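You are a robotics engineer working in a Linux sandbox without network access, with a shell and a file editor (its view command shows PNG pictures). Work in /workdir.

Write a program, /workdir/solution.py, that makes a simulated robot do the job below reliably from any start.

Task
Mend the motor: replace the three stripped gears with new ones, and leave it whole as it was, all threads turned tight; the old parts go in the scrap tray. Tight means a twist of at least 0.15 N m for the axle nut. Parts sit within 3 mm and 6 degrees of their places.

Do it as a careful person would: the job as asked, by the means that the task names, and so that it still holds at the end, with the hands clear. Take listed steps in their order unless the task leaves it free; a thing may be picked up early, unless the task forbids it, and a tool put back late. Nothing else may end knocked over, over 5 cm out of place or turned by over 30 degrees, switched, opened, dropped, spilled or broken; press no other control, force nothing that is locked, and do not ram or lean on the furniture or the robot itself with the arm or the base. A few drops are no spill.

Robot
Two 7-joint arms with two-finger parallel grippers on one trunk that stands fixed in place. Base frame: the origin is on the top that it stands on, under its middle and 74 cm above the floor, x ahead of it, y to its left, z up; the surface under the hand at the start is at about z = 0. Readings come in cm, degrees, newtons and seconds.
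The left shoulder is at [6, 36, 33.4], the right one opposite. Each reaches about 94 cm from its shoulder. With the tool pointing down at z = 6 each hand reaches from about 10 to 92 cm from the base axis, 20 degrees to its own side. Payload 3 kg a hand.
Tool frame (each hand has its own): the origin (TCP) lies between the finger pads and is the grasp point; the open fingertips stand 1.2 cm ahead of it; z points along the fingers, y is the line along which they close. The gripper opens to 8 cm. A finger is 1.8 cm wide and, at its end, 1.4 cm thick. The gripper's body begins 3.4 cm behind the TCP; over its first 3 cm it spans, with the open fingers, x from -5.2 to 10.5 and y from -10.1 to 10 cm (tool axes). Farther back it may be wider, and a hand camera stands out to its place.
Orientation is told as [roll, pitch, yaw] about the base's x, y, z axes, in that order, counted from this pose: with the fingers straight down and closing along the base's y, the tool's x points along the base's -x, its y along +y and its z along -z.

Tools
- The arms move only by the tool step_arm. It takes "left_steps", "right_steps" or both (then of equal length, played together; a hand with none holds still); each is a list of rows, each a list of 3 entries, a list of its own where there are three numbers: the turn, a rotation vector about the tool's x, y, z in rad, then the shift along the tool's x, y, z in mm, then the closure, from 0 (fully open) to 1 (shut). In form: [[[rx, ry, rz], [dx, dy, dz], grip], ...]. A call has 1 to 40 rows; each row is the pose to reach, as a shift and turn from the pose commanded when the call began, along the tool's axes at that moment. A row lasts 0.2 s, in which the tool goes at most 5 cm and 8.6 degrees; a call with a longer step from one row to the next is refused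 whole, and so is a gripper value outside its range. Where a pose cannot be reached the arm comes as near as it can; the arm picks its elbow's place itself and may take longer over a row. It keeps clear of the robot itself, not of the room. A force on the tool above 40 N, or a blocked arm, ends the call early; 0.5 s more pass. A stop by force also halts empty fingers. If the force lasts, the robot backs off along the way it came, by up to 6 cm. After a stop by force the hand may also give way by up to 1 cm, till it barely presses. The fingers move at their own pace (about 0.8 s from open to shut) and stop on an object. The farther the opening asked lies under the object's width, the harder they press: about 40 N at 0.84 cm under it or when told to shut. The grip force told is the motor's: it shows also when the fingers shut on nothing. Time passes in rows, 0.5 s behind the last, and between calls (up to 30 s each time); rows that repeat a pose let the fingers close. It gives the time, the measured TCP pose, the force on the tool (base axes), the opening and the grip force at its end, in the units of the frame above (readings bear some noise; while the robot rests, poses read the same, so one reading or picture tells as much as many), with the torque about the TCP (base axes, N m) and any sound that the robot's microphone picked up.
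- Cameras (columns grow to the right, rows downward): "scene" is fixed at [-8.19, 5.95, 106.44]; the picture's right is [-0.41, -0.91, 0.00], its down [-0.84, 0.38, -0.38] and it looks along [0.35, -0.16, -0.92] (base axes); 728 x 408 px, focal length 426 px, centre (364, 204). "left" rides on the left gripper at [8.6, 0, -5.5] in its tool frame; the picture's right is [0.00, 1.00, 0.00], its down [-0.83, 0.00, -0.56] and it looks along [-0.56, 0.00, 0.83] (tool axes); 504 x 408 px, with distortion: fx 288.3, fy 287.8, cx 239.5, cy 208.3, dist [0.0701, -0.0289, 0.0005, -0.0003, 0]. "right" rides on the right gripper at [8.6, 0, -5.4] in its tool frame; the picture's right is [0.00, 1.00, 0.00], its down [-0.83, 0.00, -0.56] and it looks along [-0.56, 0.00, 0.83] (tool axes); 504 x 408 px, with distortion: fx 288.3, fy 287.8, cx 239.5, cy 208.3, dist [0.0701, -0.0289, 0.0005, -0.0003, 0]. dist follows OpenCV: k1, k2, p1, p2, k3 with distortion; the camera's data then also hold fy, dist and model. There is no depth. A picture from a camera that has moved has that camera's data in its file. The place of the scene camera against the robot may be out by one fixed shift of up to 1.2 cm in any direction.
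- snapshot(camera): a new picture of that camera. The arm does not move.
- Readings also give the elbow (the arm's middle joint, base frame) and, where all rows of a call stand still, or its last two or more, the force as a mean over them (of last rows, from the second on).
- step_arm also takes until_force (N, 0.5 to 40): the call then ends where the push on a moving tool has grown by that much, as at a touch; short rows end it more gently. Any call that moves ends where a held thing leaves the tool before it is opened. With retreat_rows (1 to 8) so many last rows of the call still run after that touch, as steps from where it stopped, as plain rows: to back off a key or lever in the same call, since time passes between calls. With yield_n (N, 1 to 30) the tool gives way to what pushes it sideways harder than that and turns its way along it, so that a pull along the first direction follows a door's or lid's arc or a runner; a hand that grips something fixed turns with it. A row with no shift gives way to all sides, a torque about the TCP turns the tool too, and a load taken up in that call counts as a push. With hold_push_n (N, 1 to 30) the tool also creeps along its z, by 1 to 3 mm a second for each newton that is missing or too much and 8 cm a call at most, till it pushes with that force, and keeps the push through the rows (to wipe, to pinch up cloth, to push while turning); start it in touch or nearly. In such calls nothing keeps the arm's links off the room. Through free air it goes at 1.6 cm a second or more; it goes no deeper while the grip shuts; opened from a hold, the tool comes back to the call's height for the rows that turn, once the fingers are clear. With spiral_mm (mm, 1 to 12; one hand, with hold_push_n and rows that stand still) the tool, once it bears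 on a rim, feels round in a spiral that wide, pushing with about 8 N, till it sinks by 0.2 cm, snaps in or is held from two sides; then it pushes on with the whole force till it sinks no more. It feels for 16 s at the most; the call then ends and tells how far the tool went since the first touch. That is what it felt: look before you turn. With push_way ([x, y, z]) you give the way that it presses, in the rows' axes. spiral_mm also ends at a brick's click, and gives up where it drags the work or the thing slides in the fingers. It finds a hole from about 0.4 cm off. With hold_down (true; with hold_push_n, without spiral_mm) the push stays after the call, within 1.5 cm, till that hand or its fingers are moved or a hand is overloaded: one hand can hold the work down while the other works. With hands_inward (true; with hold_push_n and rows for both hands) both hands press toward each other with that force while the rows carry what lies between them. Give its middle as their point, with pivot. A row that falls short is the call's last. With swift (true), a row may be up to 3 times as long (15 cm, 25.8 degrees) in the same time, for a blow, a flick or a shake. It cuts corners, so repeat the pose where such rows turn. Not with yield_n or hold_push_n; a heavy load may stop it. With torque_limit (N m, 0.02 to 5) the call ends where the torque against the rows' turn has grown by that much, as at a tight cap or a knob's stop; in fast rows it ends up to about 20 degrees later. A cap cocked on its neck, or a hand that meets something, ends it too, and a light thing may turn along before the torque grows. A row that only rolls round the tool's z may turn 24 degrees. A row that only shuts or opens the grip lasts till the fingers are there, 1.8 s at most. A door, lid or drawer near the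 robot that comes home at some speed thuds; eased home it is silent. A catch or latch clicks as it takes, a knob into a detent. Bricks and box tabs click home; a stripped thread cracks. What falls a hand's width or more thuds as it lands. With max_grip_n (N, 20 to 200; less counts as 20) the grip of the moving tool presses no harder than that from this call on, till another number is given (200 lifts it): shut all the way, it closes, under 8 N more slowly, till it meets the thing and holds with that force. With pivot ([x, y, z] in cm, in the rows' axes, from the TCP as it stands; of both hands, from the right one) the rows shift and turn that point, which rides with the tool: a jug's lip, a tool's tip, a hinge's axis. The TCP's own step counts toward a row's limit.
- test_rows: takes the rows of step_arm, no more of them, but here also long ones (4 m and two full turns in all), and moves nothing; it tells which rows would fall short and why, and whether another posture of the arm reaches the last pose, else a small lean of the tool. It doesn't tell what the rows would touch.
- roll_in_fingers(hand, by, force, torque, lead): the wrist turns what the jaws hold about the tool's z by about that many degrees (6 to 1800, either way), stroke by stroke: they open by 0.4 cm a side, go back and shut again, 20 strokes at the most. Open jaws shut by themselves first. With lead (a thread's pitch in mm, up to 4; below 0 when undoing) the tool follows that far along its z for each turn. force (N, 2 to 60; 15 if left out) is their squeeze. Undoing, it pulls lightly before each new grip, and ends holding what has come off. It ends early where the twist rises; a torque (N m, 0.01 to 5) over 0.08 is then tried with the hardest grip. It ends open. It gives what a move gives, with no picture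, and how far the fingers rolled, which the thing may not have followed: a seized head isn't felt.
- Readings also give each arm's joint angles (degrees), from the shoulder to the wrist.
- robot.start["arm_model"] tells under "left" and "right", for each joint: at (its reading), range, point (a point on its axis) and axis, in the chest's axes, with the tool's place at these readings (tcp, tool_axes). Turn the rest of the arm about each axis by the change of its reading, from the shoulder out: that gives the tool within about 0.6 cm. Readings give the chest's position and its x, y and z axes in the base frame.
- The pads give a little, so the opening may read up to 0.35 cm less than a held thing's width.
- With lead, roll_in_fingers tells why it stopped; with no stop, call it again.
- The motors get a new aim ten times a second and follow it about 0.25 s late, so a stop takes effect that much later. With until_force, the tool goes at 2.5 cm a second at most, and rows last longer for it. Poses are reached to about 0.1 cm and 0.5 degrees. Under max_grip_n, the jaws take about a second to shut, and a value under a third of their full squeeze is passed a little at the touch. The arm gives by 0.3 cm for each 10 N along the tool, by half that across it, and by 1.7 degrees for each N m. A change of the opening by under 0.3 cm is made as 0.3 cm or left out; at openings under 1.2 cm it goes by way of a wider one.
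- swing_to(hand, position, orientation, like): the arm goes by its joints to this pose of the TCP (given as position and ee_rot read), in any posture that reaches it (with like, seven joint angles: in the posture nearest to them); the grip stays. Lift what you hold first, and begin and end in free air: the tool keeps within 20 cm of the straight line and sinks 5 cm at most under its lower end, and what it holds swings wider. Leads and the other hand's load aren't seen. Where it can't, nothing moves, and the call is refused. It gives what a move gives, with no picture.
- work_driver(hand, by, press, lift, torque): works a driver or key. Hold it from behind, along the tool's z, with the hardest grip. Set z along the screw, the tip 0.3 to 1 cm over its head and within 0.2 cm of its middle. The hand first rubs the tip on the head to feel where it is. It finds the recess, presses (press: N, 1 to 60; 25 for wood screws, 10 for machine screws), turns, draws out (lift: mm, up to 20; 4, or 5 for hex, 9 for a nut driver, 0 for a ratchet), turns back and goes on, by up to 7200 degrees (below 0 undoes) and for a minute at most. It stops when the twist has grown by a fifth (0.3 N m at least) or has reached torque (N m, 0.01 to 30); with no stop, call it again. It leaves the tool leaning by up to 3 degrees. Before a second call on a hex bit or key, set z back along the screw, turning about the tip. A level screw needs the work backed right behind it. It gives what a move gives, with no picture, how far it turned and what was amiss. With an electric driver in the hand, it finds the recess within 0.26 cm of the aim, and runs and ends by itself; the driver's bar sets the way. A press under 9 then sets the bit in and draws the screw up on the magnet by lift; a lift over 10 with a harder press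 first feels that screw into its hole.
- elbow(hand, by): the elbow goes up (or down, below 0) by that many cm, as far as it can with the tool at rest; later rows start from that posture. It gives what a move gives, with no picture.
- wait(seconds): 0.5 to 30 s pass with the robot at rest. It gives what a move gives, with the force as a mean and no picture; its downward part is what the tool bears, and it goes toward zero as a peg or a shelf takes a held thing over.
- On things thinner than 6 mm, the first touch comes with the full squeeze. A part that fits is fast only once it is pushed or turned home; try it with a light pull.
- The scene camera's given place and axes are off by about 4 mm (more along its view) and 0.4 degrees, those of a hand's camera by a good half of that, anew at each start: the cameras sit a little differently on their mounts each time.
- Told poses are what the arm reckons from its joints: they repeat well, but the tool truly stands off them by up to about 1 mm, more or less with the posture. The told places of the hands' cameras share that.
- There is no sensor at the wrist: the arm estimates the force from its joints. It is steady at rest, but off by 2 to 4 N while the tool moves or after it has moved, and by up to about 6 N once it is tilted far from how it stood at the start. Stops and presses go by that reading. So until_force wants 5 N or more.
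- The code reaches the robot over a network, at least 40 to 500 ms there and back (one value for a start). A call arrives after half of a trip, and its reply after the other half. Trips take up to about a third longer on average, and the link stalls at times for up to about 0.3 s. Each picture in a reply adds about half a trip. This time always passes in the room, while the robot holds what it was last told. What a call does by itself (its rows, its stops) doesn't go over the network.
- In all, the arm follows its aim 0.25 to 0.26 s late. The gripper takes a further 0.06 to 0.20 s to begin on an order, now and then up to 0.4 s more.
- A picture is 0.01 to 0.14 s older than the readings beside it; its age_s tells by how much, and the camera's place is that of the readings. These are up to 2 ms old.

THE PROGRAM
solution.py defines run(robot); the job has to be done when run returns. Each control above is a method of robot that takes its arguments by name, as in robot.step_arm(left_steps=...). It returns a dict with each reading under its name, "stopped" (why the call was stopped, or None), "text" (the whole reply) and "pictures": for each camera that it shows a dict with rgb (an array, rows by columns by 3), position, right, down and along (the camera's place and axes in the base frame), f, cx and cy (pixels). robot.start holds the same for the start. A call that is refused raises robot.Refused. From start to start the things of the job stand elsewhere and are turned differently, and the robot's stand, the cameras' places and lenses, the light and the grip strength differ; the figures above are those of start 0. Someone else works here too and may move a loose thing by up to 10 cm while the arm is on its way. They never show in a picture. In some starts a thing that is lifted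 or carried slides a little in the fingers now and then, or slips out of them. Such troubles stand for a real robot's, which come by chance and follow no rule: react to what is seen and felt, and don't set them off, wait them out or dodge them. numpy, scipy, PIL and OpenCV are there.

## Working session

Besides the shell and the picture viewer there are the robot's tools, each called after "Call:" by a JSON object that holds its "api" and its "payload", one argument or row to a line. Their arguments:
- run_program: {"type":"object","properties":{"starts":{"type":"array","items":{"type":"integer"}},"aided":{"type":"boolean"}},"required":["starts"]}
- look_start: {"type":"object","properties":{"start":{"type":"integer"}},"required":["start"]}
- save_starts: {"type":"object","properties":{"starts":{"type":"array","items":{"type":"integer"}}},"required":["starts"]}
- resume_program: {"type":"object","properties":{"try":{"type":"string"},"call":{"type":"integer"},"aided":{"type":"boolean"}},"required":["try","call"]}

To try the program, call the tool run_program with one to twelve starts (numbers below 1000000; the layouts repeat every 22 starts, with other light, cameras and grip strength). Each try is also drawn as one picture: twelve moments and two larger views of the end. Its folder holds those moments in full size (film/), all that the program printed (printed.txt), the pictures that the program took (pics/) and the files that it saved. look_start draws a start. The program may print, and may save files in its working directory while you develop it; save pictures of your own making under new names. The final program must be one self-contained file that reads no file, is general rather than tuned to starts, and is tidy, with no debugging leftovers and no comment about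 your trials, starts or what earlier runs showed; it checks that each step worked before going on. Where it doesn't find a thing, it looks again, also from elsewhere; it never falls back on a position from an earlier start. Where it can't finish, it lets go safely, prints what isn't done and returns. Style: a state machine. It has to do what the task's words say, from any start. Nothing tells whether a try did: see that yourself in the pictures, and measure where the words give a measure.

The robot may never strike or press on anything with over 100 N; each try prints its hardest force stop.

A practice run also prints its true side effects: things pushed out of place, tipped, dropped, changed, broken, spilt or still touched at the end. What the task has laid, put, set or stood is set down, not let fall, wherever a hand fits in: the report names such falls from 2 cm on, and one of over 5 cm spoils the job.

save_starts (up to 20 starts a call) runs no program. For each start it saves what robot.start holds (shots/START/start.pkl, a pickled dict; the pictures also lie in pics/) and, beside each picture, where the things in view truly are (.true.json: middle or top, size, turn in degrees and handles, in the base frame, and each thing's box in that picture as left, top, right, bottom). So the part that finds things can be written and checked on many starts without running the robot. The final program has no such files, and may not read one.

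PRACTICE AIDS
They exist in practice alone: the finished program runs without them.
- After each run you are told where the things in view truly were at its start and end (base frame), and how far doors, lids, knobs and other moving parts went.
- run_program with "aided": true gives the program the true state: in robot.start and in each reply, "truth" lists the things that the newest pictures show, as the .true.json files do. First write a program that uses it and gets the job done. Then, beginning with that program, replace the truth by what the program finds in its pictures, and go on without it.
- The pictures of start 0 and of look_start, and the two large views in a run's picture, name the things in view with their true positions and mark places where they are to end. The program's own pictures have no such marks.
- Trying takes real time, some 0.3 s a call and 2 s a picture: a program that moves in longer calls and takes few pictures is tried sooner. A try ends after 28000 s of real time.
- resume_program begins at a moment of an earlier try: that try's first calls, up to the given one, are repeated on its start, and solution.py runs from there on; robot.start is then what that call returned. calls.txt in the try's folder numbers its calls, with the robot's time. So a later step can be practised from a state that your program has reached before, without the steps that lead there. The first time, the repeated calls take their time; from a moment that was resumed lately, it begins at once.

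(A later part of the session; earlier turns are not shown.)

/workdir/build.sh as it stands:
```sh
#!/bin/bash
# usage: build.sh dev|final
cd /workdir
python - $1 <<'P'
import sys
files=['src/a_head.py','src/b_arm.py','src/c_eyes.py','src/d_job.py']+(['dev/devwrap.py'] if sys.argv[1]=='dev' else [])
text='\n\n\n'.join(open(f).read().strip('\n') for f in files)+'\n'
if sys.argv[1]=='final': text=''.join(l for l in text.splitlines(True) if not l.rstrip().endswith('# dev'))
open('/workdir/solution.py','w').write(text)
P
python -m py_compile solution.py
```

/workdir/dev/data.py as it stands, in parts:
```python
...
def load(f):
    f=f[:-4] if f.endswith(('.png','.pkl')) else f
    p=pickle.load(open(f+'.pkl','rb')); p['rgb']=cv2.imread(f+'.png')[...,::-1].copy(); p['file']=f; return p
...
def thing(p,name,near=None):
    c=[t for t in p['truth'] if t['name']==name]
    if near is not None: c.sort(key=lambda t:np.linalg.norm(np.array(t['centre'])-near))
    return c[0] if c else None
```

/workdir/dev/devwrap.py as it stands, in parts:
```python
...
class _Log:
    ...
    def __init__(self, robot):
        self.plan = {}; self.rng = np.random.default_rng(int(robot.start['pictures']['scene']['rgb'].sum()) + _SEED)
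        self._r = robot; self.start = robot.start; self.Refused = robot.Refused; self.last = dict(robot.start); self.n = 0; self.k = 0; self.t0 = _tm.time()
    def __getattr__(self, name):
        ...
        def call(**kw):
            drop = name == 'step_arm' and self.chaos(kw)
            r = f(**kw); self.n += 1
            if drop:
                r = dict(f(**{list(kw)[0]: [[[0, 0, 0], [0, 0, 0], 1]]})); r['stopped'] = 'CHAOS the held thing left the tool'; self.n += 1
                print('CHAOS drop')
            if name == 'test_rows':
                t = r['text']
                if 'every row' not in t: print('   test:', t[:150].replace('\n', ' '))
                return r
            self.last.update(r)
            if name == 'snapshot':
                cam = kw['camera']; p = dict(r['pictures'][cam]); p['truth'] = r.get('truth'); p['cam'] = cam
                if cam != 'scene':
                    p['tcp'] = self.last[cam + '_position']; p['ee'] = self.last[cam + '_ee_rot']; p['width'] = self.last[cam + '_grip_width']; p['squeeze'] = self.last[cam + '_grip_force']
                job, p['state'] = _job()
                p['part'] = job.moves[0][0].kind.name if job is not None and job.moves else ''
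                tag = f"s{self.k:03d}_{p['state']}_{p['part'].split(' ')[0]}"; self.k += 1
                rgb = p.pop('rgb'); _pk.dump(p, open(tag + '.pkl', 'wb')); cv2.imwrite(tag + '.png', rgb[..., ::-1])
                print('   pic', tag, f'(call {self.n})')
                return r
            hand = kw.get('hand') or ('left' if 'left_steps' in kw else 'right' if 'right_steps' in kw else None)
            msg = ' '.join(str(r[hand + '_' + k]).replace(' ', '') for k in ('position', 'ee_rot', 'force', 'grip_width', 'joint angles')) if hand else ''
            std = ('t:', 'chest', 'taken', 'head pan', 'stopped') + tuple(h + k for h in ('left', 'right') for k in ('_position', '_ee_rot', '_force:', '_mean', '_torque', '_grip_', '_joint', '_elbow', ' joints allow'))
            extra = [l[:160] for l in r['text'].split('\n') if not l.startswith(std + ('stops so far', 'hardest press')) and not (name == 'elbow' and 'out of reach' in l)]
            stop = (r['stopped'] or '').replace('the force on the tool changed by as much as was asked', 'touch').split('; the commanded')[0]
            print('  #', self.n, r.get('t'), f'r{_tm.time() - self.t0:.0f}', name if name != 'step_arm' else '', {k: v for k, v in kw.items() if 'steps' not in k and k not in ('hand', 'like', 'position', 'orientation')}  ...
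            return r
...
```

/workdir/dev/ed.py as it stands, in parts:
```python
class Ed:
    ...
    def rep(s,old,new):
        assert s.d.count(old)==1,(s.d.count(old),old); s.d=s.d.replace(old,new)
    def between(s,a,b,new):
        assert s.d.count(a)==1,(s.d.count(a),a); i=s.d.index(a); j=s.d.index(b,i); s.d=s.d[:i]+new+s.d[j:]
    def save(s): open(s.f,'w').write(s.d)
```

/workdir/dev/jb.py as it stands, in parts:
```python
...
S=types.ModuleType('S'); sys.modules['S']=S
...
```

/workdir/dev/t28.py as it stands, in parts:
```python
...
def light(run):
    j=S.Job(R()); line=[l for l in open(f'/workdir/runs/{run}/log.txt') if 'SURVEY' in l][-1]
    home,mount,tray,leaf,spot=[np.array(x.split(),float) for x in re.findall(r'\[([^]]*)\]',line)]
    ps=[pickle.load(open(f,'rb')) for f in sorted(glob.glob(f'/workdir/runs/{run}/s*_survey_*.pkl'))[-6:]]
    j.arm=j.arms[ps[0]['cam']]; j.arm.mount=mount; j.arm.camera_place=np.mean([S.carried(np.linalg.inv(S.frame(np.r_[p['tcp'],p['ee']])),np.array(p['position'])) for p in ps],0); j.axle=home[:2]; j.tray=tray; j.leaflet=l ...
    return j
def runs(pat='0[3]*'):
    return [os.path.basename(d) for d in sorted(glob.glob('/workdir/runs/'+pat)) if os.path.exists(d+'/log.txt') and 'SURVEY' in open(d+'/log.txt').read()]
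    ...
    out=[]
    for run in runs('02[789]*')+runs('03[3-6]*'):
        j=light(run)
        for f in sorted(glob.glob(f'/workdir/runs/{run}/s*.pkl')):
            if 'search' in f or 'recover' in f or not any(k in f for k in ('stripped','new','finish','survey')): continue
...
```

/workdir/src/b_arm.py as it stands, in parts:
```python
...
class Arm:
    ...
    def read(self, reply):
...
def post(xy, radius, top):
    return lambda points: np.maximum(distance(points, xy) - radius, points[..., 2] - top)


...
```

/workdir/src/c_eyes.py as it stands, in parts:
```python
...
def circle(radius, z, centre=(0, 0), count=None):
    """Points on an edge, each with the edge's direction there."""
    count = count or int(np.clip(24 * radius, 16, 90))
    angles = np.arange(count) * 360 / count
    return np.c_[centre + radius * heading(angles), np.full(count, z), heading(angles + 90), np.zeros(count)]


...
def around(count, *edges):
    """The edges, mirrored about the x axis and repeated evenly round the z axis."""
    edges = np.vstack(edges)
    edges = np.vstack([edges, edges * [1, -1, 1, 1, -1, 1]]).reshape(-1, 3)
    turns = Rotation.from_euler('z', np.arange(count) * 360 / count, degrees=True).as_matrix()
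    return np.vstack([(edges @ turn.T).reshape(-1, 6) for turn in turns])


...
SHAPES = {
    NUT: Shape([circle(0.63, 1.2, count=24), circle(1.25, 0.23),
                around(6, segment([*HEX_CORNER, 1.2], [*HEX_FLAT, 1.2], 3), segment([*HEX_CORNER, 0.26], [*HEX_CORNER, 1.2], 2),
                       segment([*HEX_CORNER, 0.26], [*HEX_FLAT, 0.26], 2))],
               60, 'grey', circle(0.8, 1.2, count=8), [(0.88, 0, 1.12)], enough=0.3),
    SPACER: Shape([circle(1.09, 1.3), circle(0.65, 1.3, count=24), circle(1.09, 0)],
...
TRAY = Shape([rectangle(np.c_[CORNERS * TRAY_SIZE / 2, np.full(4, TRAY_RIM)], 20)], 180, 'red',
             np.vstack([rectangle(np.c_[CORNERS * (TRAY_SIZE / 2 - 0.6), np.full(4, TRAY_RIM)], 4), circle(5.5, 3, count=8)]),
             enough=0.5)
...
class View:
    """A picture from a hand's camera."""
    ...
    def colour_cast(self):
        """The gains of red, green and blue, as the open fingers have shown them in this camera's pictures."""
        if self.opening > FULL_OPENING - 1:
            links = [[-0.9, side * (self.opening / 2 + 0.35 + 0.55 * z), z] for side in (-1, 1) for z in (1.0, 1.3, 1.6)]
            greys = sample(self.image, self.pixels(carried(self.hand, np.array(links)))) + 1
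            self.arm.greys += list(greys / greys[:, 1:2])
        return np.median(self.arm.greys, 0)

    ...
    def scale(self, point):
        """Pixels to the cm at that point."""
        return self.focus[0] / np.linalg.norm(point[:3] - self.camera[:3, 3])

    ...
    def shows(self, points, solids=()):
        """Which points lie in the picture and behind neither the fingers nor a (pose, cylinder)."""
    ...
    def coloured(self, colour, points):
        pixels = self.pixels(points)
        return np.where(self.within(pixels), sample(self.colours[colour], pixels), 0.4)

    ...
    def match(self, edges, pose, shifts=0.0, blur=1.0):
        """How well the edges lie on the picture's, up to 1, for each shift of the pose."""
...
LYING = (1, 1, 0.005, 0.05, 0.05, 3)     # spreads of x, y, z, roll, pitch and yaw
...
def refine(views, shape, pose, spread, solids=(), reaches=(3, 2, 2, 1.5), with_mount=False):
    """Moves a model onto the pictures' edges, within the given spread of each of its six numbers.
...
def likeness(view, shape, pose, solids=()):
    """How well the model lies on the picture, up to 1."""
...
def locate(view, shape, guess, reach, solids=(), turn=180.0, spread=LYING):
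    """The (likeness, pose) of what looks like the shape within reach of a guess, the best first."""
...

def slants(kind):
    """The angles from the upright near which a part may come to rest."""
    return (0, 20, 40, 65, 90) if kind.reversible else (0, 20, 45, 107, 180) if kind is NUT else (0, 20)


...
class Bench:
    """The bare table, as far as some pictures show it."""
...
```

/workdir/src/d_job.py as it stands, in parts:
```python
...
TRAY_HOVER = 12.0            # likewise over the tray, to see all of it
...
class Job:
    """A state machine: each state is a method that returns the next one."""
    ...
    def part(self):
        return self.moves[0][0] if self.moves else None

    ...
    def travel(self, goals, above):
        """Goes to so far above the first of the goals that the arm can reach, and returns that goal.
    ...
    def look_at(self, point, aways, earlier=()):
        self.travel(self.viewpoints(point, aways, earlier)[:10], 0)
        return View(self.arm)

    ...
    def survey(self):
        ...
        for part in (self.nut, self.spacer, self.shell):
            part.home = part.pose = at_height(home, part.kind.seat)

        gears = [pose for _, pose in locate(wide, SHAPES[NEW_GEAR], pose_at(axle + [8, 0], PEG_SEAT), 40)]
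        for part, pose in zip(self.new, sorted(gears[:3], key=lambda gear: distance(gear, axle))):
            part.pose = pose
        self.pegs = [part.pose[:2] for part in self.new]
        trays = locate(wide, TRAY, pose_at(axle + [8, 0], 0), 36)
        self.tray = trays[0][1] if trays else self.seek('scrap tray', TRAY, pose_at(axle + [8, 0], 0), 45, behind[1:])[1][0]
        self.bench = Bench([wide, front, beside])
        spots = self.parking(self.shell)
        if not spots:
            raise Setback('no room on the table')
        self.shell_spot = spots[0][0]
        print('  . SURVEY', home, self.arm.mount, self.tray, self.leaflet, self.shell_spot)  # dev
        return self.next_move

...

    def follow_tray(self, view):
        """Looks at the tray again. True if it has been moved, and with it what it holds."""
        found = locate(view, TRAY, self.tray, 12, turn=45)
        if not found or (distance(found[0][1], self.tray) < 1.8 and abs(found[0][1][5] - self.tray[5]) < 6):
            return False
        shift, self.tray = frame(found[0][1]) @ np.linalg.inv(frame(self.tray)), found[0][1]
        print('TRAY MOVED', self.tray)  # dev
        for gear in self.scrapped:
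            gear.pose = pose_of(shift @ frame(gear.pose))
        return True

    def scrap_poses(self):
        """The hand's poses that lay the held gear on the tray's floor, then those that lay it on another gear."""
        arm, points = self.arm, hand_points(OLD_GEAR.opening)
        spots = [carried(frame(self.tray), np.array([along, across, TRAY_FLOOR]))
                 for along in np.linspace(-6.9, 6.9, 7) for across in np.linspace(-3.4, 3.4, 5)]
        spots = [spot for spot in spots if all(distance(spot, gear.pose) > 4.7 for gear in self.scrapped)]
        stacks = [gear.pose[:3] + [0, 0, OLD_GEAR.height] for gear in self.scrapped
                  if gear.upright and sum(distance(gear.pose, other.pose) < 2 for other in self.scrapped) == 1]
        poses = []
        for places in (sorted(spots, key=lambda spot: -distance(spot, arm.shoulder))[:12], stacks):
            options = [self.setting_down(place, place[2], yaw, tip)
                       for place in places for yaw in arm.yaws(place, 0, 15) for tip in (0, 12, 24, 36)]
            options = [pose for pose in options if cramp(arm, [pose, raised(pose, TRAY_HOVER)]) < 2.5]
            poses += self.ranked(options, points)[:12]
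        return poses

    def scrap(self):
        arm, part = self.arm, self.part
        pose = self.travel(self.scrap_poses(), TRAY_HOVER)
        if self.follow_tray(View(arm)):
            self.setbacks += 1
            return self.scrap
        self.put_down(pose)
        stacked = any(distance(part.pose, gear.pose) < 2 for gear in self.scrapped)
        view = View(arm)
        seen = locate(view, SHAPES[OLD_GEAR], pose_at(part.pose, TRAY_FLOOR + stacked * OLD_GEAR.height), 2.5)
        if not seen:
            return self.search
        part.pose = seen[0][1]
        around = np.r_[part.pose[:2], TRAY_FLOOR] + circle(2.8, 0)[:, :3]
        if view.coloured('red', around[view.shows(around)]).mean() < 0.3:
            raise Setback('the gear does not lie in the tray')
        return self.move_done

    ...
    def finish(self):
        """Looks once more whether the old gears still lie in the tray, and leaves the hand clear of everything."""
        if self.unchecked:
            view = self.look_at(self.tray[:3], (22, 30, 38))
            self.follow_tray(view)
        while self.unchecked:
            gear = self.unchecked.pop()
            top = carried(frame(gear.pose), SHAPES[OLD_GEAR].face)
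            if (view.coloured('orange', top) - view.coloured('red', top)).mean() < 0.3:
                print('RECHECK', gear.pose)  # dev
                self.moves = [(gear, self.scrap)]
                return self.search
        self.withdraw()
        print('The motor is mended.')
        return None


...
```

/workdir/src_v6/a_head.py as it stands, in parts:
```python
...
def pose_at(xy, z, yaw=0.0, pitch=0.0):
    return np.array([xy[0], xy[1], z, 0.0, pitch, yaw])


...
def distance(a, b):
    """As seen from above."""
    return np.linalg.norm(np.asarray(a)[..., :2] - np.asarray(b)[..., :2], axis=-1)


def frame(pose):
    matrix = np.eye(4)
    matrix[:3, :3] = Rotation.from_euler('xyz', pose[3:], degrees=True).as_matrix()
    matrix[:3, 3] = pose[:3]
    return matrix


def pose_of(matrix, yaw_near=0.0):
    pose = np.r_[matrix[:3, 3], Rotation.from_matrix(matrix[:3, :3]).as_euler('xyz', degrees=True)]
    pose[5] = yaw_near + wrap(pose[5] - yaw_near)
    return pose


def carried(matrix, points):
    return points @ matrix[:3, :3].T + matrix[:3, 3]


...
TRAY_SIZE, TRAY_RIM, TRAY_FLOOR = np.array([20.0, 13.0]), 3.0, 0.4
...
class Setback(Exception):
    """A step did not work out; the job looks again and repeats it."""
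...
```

View /workdir/v/a.png

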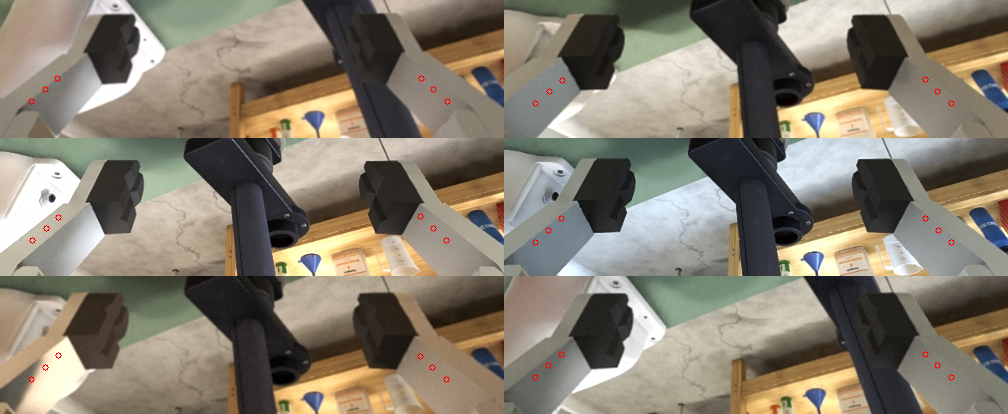

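```bash
cd /workdir && python - <<'P'
import sys; sys.path.insert(0,'dev')
from ed import Ed
e=Ed('d_job.py')
e.between('''    def follow_tray(self, view):''','''    def scrap_poses''','''    def look_at_tray(self):
        """A view of the whole tray. If the tray has been moved, what it holds has gone along."""
        view = self.look_at(self.tray[:3], (22, 30, 38))
        found = locate(view, TRAY, self.tray, 12, turn=45)
        if found and found[0][0] > 1.3 * likeness(view, TRAY, refine([view], TRAY, self.tray, LYING)):
            shift, self.tray = frame(found[0][1]) @ np.linalg.inv(frame(self.tray)), found[0][1]
            print('TRAY MOVED', self.tray)  # dev
            for gear in self.scrapped:
                gear.pose = pose_of(shift @ frame(gear.pose))
        return view

''')
e.rep('''        pose = self.travel(self.scrap_poses(), TRAY_HOVER)
        if self.follow_tray(View(arm)):
            self.setbacks += 1
            return self.scrap
''','''        if self.setbacks:
            self.look_at_tray()
        pose = self.travel(self.scrap_poses(), TRAY_HOVER)
        if not self.setbacks and not locate(View(arm), TRAY, self.tray, 1, turn=5):
            raise Setback('the tray is not seen in its place')
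''')
e.rep('''        if self.unchecked:
            view = self.look_at(self.tray[:3], (22, 30, 38))
            self.follow_tray(view)
''','''        view = self.look_at_tray() if self.unchecked else None
''')
e.rep('''            if (view.coloured('orange', top) - view.coloured('red', top)).mean() < 0.3:''','''            if (view.coloured('red', top) + view.coloured('table', top)).mean() > 0.6:''')
e.save()
P
cat > dev/t32.py <<'P'
"""replay of logged pictures: python t32.py srcdir part nparts"""
import sys,types,pickle,glob,re,os,numpy as np,cv2
from data import *
src=sys.argv[1]; S=types.ModuleType('S'); sys.modules['S']=S
exec(compile('\n\n'.join(open(f'/workdir/{src}/'+f).read() for f in ('a_head.py','b_arm.py','c_eyes.py','d_job.py')),'S','exec'),S.__dict__)
cv2.setNumThreads(1)
class R:
    start=pickle.load(open('/workdir/shots/0/start.pkl','rb')); Refused=KeyError
    def snapshot(s,camera): return {'pictures':{camera:s.p}}
def view(job,p):
    job.robot.p=p; a=job.arm; a.pose=np.r_[p['tcp'],p['ee']]; a.width=p['width']; return S.View(a)
K={'axle':(S.NUT,'axle nut'),'spacer':(S.SPACER,'axle spacer'),'hub':(S.SHELL,'hub shell'),'retaining':(S.PLATE,'retaining plate'),'stripped':(S.OLD_GEAR,'stripped gear'),'new':(S.NEW_GEAR,'planet gear')}
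out=[]
for d in [d for pat in sys.argv[2:] for d in sorted(glob.glob('/workdir/runs/'+pat))]:
    log=open(d+'/log.txt').read()
    if 'SURVEY' not in log: continue
    line=[l for l in log.split('\n') if 'SURVEY' in l][-1]
    home,mount,tray,leaf,spot=[np.array(x.split(),float) for x in re.findall(r'\[([^]]*)\]',line)]
    j=S.Job(R()); fs=sorted(glob.glob(d+'/s*.pkl')); sv=[f for f in fs if '_survey_' in f][-6:]
    ps=[pickle.load(open(f,'rb')) for f in sv]; cam=ps[0]['cam']; j.arm=j.arms[cam]
    j.arm.camera_place=np.mean([S.carried(np.linalg.inv(S.frame(np.r_[p['tcp'],p['ee']])),np.array(p['position'])) for p in ps],0); j.axle=home[:2]
    vs=[]
    for f in fs:
        m=re.match(r's\d+_(find_motor|survey|carry|set_aside|fit|reach_for_loose_part|check_seat|scrap|finish)_(\w*)',os.path.basename(f))
        if not m: continue
        p=load(f); state,name=m.groups()
        if p['cam']!=cam: continue
        v=view(j,p); rec=lambda test,val: out.append((test,f[14:-4],val))
        if state=='find_motor':
            r=S.locate(v,S.CLOSED_MOTOR,S.pose_at([24,0],5),30); rec('motor',r[0][0]/0.35 if r and S.distance(r[0][1],home)<1.5 else 0); continue
        if state=='survey':
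            if f not in sv: continue
            vs.append(v); k=len(vs)
            L=np.log(v.image/(v.colour_cast() if hasattr(v,'colour_cast') else 1)+3)[v.colours['table']>0]; rec(f'warmth{k}',np.median(L[:,0]-L[:,1])); rec(f'green{k}',np.median(L[:,1]-(L[:,0]+L[:,2])/2))
            if k==2: r=S.locate(v,S.LEAFLET,S.pose_at(home[:2]+[20,0],0),14,turn=27); rec('leaflet',r[0][0]/0.35 if r and S.distance(r[0][1],leaf)<1.5 else 0)
            if k==6:
                j.arm.mount=mount
                r=S.locate(vs[0],S.SHAPES[S.NEW_GEAR],S.pose_at(home[:2]+[8,0],S.PEG_SEAT),40); rec('pegs',r[2][0]/0.65 if len(r)>2 else 0); rec('pegs4',-len(r))
                r=S.locate(vs[0],S.TRAY,S.pose_at(home[:2]+[8,0],0),36); rec('tray',r[0][0]/0.5 if r and S.distance(r[0][1],tray)<1 else 0)
                b=S.Bench(vs[:3]); rec('bare',(b.map>3).sum()); rec('far',b.far_edge)
            continue
        if state=='finish':
            r=S.locate(v,S.TRAY,tray,12,turn=45); rec('tray wide',r[0][0]/0.5 if r else 0)
            if r: rec('tray keep',1.3*S.likeness(v,S.TRAY,S.refine([v],S.TRAY,tray,S.LYING))/r[0][0])
            for t in p['truth']:
                if t['name']=='stripped gear':
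                    top=np.array(t['centre'])+[0,0,0.6]+S.circle(1.5,0,count=8)[:,:3]; rec('final',1-(v.coloured('red',top)+v.coloured('table',top)).mean())
            continue
        kind,tn=K[name]; t=thing(p,tn,np.array(p['tcp'])-[0,0,kind.grip_height]); held=p['squeeze']>5
        if state=='scrap' and held:
            r=S.locate(v,S.TRAY,tray,1,turn=5); rec('tray hover',r[0][0]/0.5 if r else 0); continue
        if t is None or t['tilt']>3: continue
        pose=S.pose_at(t['centre'],t['centre'][2]-kind.height/2,t['yaw']+90 if kind is not S.PLATE else 0)
        if kind is S.PLATE:
            r=S.locate(v,S.SHAPES[kind],pose,1.2)
        else: r=S.locate(v,S.SHAPES[kind],pose,0.6 if held else 2.5,[j.axle_solid] if state=='check_seat' else (),spread=S.HELD if held else S.LYING)
        fine=S.SHAPES[kind] if v.scale(pose)>10 else S.SHAPES[kind].rough
        rec(('held ' if held else 'seat ' if state=='check_seat' else 'loose ')+name, r[0][0]/fine.enough if r else 0)
pickle.dump(out,open(f'/workdir/v/replay_{src}.pkl','wb'))
P
cat > dev/t33.py <<'P'
import pickle,sys,numpy as np
A=[pickle.load(open(f'/workdir/v/replay_{s}.pkl','rb')) for s in sys.argv[1:]]
for test in sorted({o[0] for o in A[0]}):
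    print(f'{test:16s}',end='')
    for a in A:
        v=np.array([o[2] for o in a if o[0]==test]); print(f' | n={len(v):3d} zero={int((v==0).sum()):2d}',' '.join('%6.2f'%x for x in np.percentile(v[v!=0],[0,3,50,100])),end='')
    print()
print([ (o[0],o[1]) for o in A[-1] if o[2]==0])
P
cd dev; export OMP_NUM_THREADS=1; time (python t32.py src_v6 '028*' '034*' '036*' & python t32.py src '028*' '034*' '036*'; wait); python t33.py src_v6 src
```

```text
bare             | n= 36 zero= 0 2400.00 2435.35 2670.50 3044.00 | n= 36 zero= 0 2386.00 2439.05 2655.00 3017.00
far              | n= 36 zero= 0  73.00  73.00  73.00  74.00 | n= 36 zero= 0  73.00  73.00  73.00  74.00
final            | n= 99 zero= 0   0.98   1.00   1.00   1.00 | n= 99 zero= 0   0.98   1.00   1.00   1.00
green1           | n= 36 zero= 0   0.12   0.13   0.14   0.18 | n= 36 zero= 0   0.11   0.12   0.13   0.15
green2           | n= 36 zero= 0   0.13   0.14   0.15   0.19 | n= 36 zero= 0   0.13   0.13   0.14   0.15
green3           | n= 36 zero= 0   0.13   0.14   0.16   0.19 | n= 36 zero= 0   0.13   0.13   0.14   0.16
green4           | n= 36 zero= 0   0.13   0.13   0.15   0.18 | n= 36 zero= 0   0.13   0.13   0.14   0.15
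green5           | n= 36 zero= 0   0.12   0.12   0.14   0.18 | n= 36 zero= 0   0.12   0.12   0.13   0.14
green6           | n= 36 zero= 0   0.13   0.13   0.15   0.19 | n= 36 zero= 0   0.13   0.13   0.14   0.15
held axle        | n=139 zero= 1   1.57   1.70   2.15   2.72 | n=139 zero= 1   1.57   1.70   2.15   2.72
held hub         | n=140 zero= 2   1.11   1.61   1.96   2.13 | n=140 zero= 2   1.11   1.75   1.96   2.13
held new         | n=228 zero= 1   1.43   1.52   1.94   2.58 | n=228 zero= 0   1.43   1.54   1.95   2.58
held retaining   | n=143 zero= 0   1.30   1.80   2.20   2.49 | n=143 zero= 0   1.30   1.80   2.20   2.49
held spacer      | n=139 zero= 0   1.13   1.43   1.71   1.92 | n=139 zero= 0   1.13   1.44   1.72   1.92
held stripped    | n=115 zero= 6   1.44   1.52   1.76   2.22 | n=115 zero= 0   1.46   1.53   1.77   2.22
leaflet          | n= 36 zero= 0   1.71   1.88   2.28   2.65 | n= 36 zero= 0   1.88   1.89   2.28   2.65
loose axle       | n= 71 zero= 0   1.69   1.75   2.23   2.63 | n= 71 zero= 0   1.69   1.75   2.23   2.63
loose hub        | n= 71 zero= 0   1.49   1.53   1.79   1.99 | n= 71 zero= 0   1.49   1.53   1.79   1.99
loose new        | n=126 zero= 1   1.26   2.07   2.41   2.59 | n=126 zero= 0   1.99   2.11   2.41   2.59
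loose retaining  | n= 74 zero= 0   1.82   1.90   2.10   2.33 | n= 74 zero= 0   1.82   1.90   2.10   2.33
loose spacer     | n= 70 zero= 0   1.62   1.64   1.74   1.91 | n= 70 zero= 0   1.62   1.64   1.74   1.91
loose stripped   | n=109 zero= 0   1.14   1.87   2.15   2.30 | n=109 zero= 0   1.14   1.88   2.15   2.30
motor            | n= 34 zero= 0   1.35   1.40   1.56   1.69 | n= 34 zero= 0   1.35   1.40   1.56   1.69
pegs             | n= 36 zero= 0   1.31   1.32   1.41   1.45 | n= 36 zero= 0   1.23   1.31   1.41   1.45
pegs4            | n= 36 zero= 0  -3.00  -3.00  -3.00  -3.00 | n= 36 zero= 0  -3.00  -3.00  -3.00  -3.00
seat axle        | n= 33 zero= 0   1.32   1.45   1.75   2.08 | n= 33 zero= 0   1.32   1.45   1.75   2.08
seat hub         | n= 34 zero= 0   1.29   1.56   1.79   2.01 | n= 34 zero= 0   1.29   1.56   1.79   2.01
seat new         | n=104 zero= 1   1.04   1.37   1.85   2.23 | n=104 zero= 1   1.04   1.37   1.85   2.24
seat retaining   | n= 36 zero= 2   1.01   1.05   1.35   1.50 | n= 36 zero= 2   1.01   1.05   1.35   1.50
seat spacer      | n= 33 zero= 0   1.17   1.20   1.44   1.58 | n= 33 zero= 0   1.17   1.20   1.44   1.58
tray             | n= 36 zero= 0   1.56   1.58   1.71   1.80 | n= 36 zero= 0   1.56   1.58   1.71   1.80
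tray hover       | n=120 zero= 6   1.01   1.06   1.31   1.83 | n=120 zero= 6   1.01   1.06   1.29   1.83
tray keep        | n= 33 zero= 0   0.34   0.64   1.05   1.30 | n= 33 zero= 0   0.34   0.64   1.05   1.30
tray wide        | n= 33 zero= 0   1.37   1.48   1.62   1.77 | n= 33 zero= 0   1.37   1.53   1.62   1.77
warmth1          | n= 36 zero= 0  -0.22  -0.19  -0.09  -0.01 | n= 36 zero= 0  -0.16  -0.15  -0.14  -0.10
warmth2          | n= 36 zero= 0  -0.22  -0.19  -0.08  -0.02 | n= 36 zero= 0  -0.16  -0.15  -0.13  -0.10
warmth3          | n= 36 zero= 0  -0.21  -0.18  -0.08  -0.02 | n= 36 zero= 0  -0.15  -0.15  -0.12  -0.07
warmth4          | n= 36 zero= 0  -0.22  -0.19  -0.10  -0.02 | n= 36 zero= 0  -0.16  -0.16  -0.13  -0.10
warmth5          | n= 36 zero= 0  -0.22  -0.19  -0.09  -0.03 | n= 36 zero= 0  -0.16  -0.16  -0.14  -0.11
warmth6          | n= 36 zero= 0  -0.22  -0.20  -0.10  -0.02 | n= 36 zero= 0  -0.17  -0.16  -0.14  -0.11
[('held hub', '028_start164/s020_carry_hub'), ('tray hover', '028_start164/s034_scrap_stripped'), ('held hub', '028_start164/s055_fit_hub'), ('tray hover', '028_start171/s024_scrap_stripped'), ('seat retaining', '028_start171/s045_check_seat_retaining'), ('seat new', '028_start178/s036_check_seat_new'), ('tray hover', '034_start170/s024_scrap_stripped'), ('tray hover', '034_start170/s027_scrap_stripped'), ('held axle', '036_start241/s008_set_aside_axle'), ('seat retaining', '036_start241/s044_check_seat_retaining'), ('tray hover', '036_start242/s027_scrap_stripped'), ('tray hover', '036_start247/s027_scrap_stripped')]
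real	8m57.818s
user	17m3.500s
sys	0m25.530s
```

```bash
cd /workdir && python - <<'P'
import sys; sys.path.insert(0,'dev')
from ed import Ed
e=Ed('d_job.py')
e.rep('''        if found and found[0][0] > 1.3 * likeness(view, TRAY, refine([view], TRAY, self.tray, LYING)):
''','''        if found and (distance(found[0][1], self.tray) > 1.2 or abs(found[0][1][5] - self.tray[5]) > 6):
''')
e.rep('''        if not self.setbacks and not locate(View(arm), TRAY, self.tray, 1, turn=5):
''','''        if not self.setbacks and not tray_floor_round(View(arm), (frame(pose) @ self.held)[:2, 3]):
''')
e.rep('''        around = np.r_[part.pose[:2], TRAY_FLOOR] + circle(2.8, 0)[:, :3]
        if view.coloured('red', around[view.shows(around)]).mean() < 0.3:
''','''        if not tray_floor_round(view, part.pose):
''')
e.save()
e=Ed('c_eyes.py')
e.rep('''def slants(kind):''','''def tray_floor_round(view, place):
    """Whether the view shows the tray's floor round a gear at that place."""
    ring = circle(2.8, TRAY_FLOOR, place[:2])[:, :3]
    ring = ring[view.shows(ring)]
    return (view.coloured('red', ring) - 2 * view.coloured('table', ring)).sum() > 0.25 * len(ring)


def slants(kind):''')
e.save()
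P
cat > dev/t34.py <<'P'
from t28 import *
pre=[];post=[];wide=[];off=[]
def val(v,place):
    ring=S.circle(2.8,0.4,place[:2])[:,:3]; ring=ring[v.shows(ring)]
    return (v.coloured('red',ring)-2*v.coloured('table',ring)).mean()
for run in runs('02[78]*')+runs('03[3-6]*'):
    j=light(run); fs=sorted(glob.glob(f'/workdir/runs/{run}/s*.pkl'))
    for f in fs:
        if '_survey_' in f: view(j,load(f))
    sc=[f for f in fs if '_scrap_' in f]
    for a,b in zip(sc,sc[1:]):
        pa,pb=load(a),load(b)
        if pa['squeeze']>5 and pb['squeeze']<5 and fs.index(b)==fs.index(a)+1:
            g=np.array(thing(pb,'stripped gear',np.array(pb['tcp'])-[0,0,7.4])['centre']); va=view(j,pa)
            pre.append((val(va,g),a[14:])); post.append((val(view(j,pb),g),b[14:]))
    for f in fs:
        if '_finish_' in f:
            p=load(f); t=thing(p,'scrap tray'); r=S.locate(view(j,p),S.TRAY,j.tray,12,turn=45)
            if t: wide.append((S.distance(r[0][1],t['centre']),S.distance(r[0][1],j.tray),abs(r[0][1][5]-j.tray[5])))
print(len(pre),sorted(pre)[:6]);print(sorted(post)[:6]); print(np.percentile(wide,[50,90,100],axis=0))
P
cd dev; time python t34.py
```

```text
188 [(np.float32(0.31083837), '036_start242/s027_scrap_stripped.pkl'), (np.float32(0.39327776), '034_start170/s027_scrap_stripped.pkl'), (np.float32(0.41642374), '033_start170/s027_scrap_stripped.pkl'), (np.float32(0.46000466), '035_start230/s027_scrap_stripped.pkl'), (np.float32(0.48035213), '033_start201/s027_scrap_stripped.pkl'), (np.float32(0.48316523), '036_start240/s027_scrap_stripped.pkl')]
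[(np.float32(0.50338155), '033_start193/s028_scrap_stripped.pkl'), (np.float32(0.5449219), '034_start207/s028_scrap_stripped.pkl'), (np.float32(0.6028743), '036_start243/s031_scrap_stripped.pkl'), (np.float32(0.605425), '033_start207/s025_scrap_stripped.pkl'), (np.float32(0.60975397), '035_start230/s028_scrap_stripped.pkl'), (np.float32(0.61100745), '028_start170/s028_scrap_stripped.pkl')]
[[0.16 0.45 0.27]
 [0.34 0.96 1.34]
 [0.41 1.27 4.57]]
real	0m22.070s
user	0m21.374s
sys	0m0.572s
```

```bash
cd /workdir && python - <<'P'
d=open('dev/devwrap.py').read()
d=d.replace("""            stop = (r['stopped'] or '')""","""            hard = [l[:160] for l in r['text'].split('\\n') if l.startswith('stops so far')]
            if hard != self.hard and 'hardest' in ''.join(hard): print('HARD', name, hard)
            self.hard = hard
            stop = (r['stopped'] or '')""").replace("self.plan = {};","self.plan = {}; self.hard = [];")
open('dev/devwrap.py','w').write(d)
P
grep -h -o "stops so far[^]]*" runs/0*/log.txt | sort | uniq -c | sort -rn | head -5; grep -h -o "hardest press[^]]*" runs/0*/log.txt | head -3; ./build.sh dev
```

```text
    534 stops so far: 1, the hardest at 40 N'
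    332 stops so far: 1'
    111 stops so far: 6, the hardest at 40 N'
     94 stops so far: 2'
     68 stops so far: 2, the hardest at 40 N'
hardest press of base, trunk or arm so far: 35 N', 'stops so far: 4, the hardest at 40 N'
hardest press of base, trunk or arm so far: 35 N', 'stops so far: 4, the hardest at 40 N'
hardest press of base, trunk or arm so far: 42 N', 'stops so far: 5, the hardest at 40 N'
```

```bash
cd /workdir && python - <<'P'
d=open('dev/devwrap.py').read()
d=d.replace("hard = [l[:160] for l in r['text'].split('\\n') if l.startswith('stops so far')]","hard = [l[:160].split(',')[-1] for l in r['text'].split('\\n') if l.startswith(('stops so far', 'hardest press')) and 'hardest' in l]")
open('dev/devwrap.py','w').write(d)
P
grep -n 'hard' dev/devwrap.py | cut -c1-150; ./build.sh dev
```

```text
53:        self.plan = {}; self.hard = []; self.rng = np.random.default_rng(int(robot.start['pictures']['scene']['rgb'].sum()) + _SEED)
81:            extra = [l[:160] for l in r['text'].split('\n') if not l.startswith(std + ('stops so far', 'hardest press')) and not (name == 'elbow' a
82:            hard = [l[:160].split(',')[-1] for l in r['text'].split('\n') if l.startswith(('stops so far', 'hardest press')) and 'hardest' in l]
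83:            if hard != self.hard and 'hardest' in ''.join(hard): print('HARD', name, hard)
84:            self.hard = hard
```

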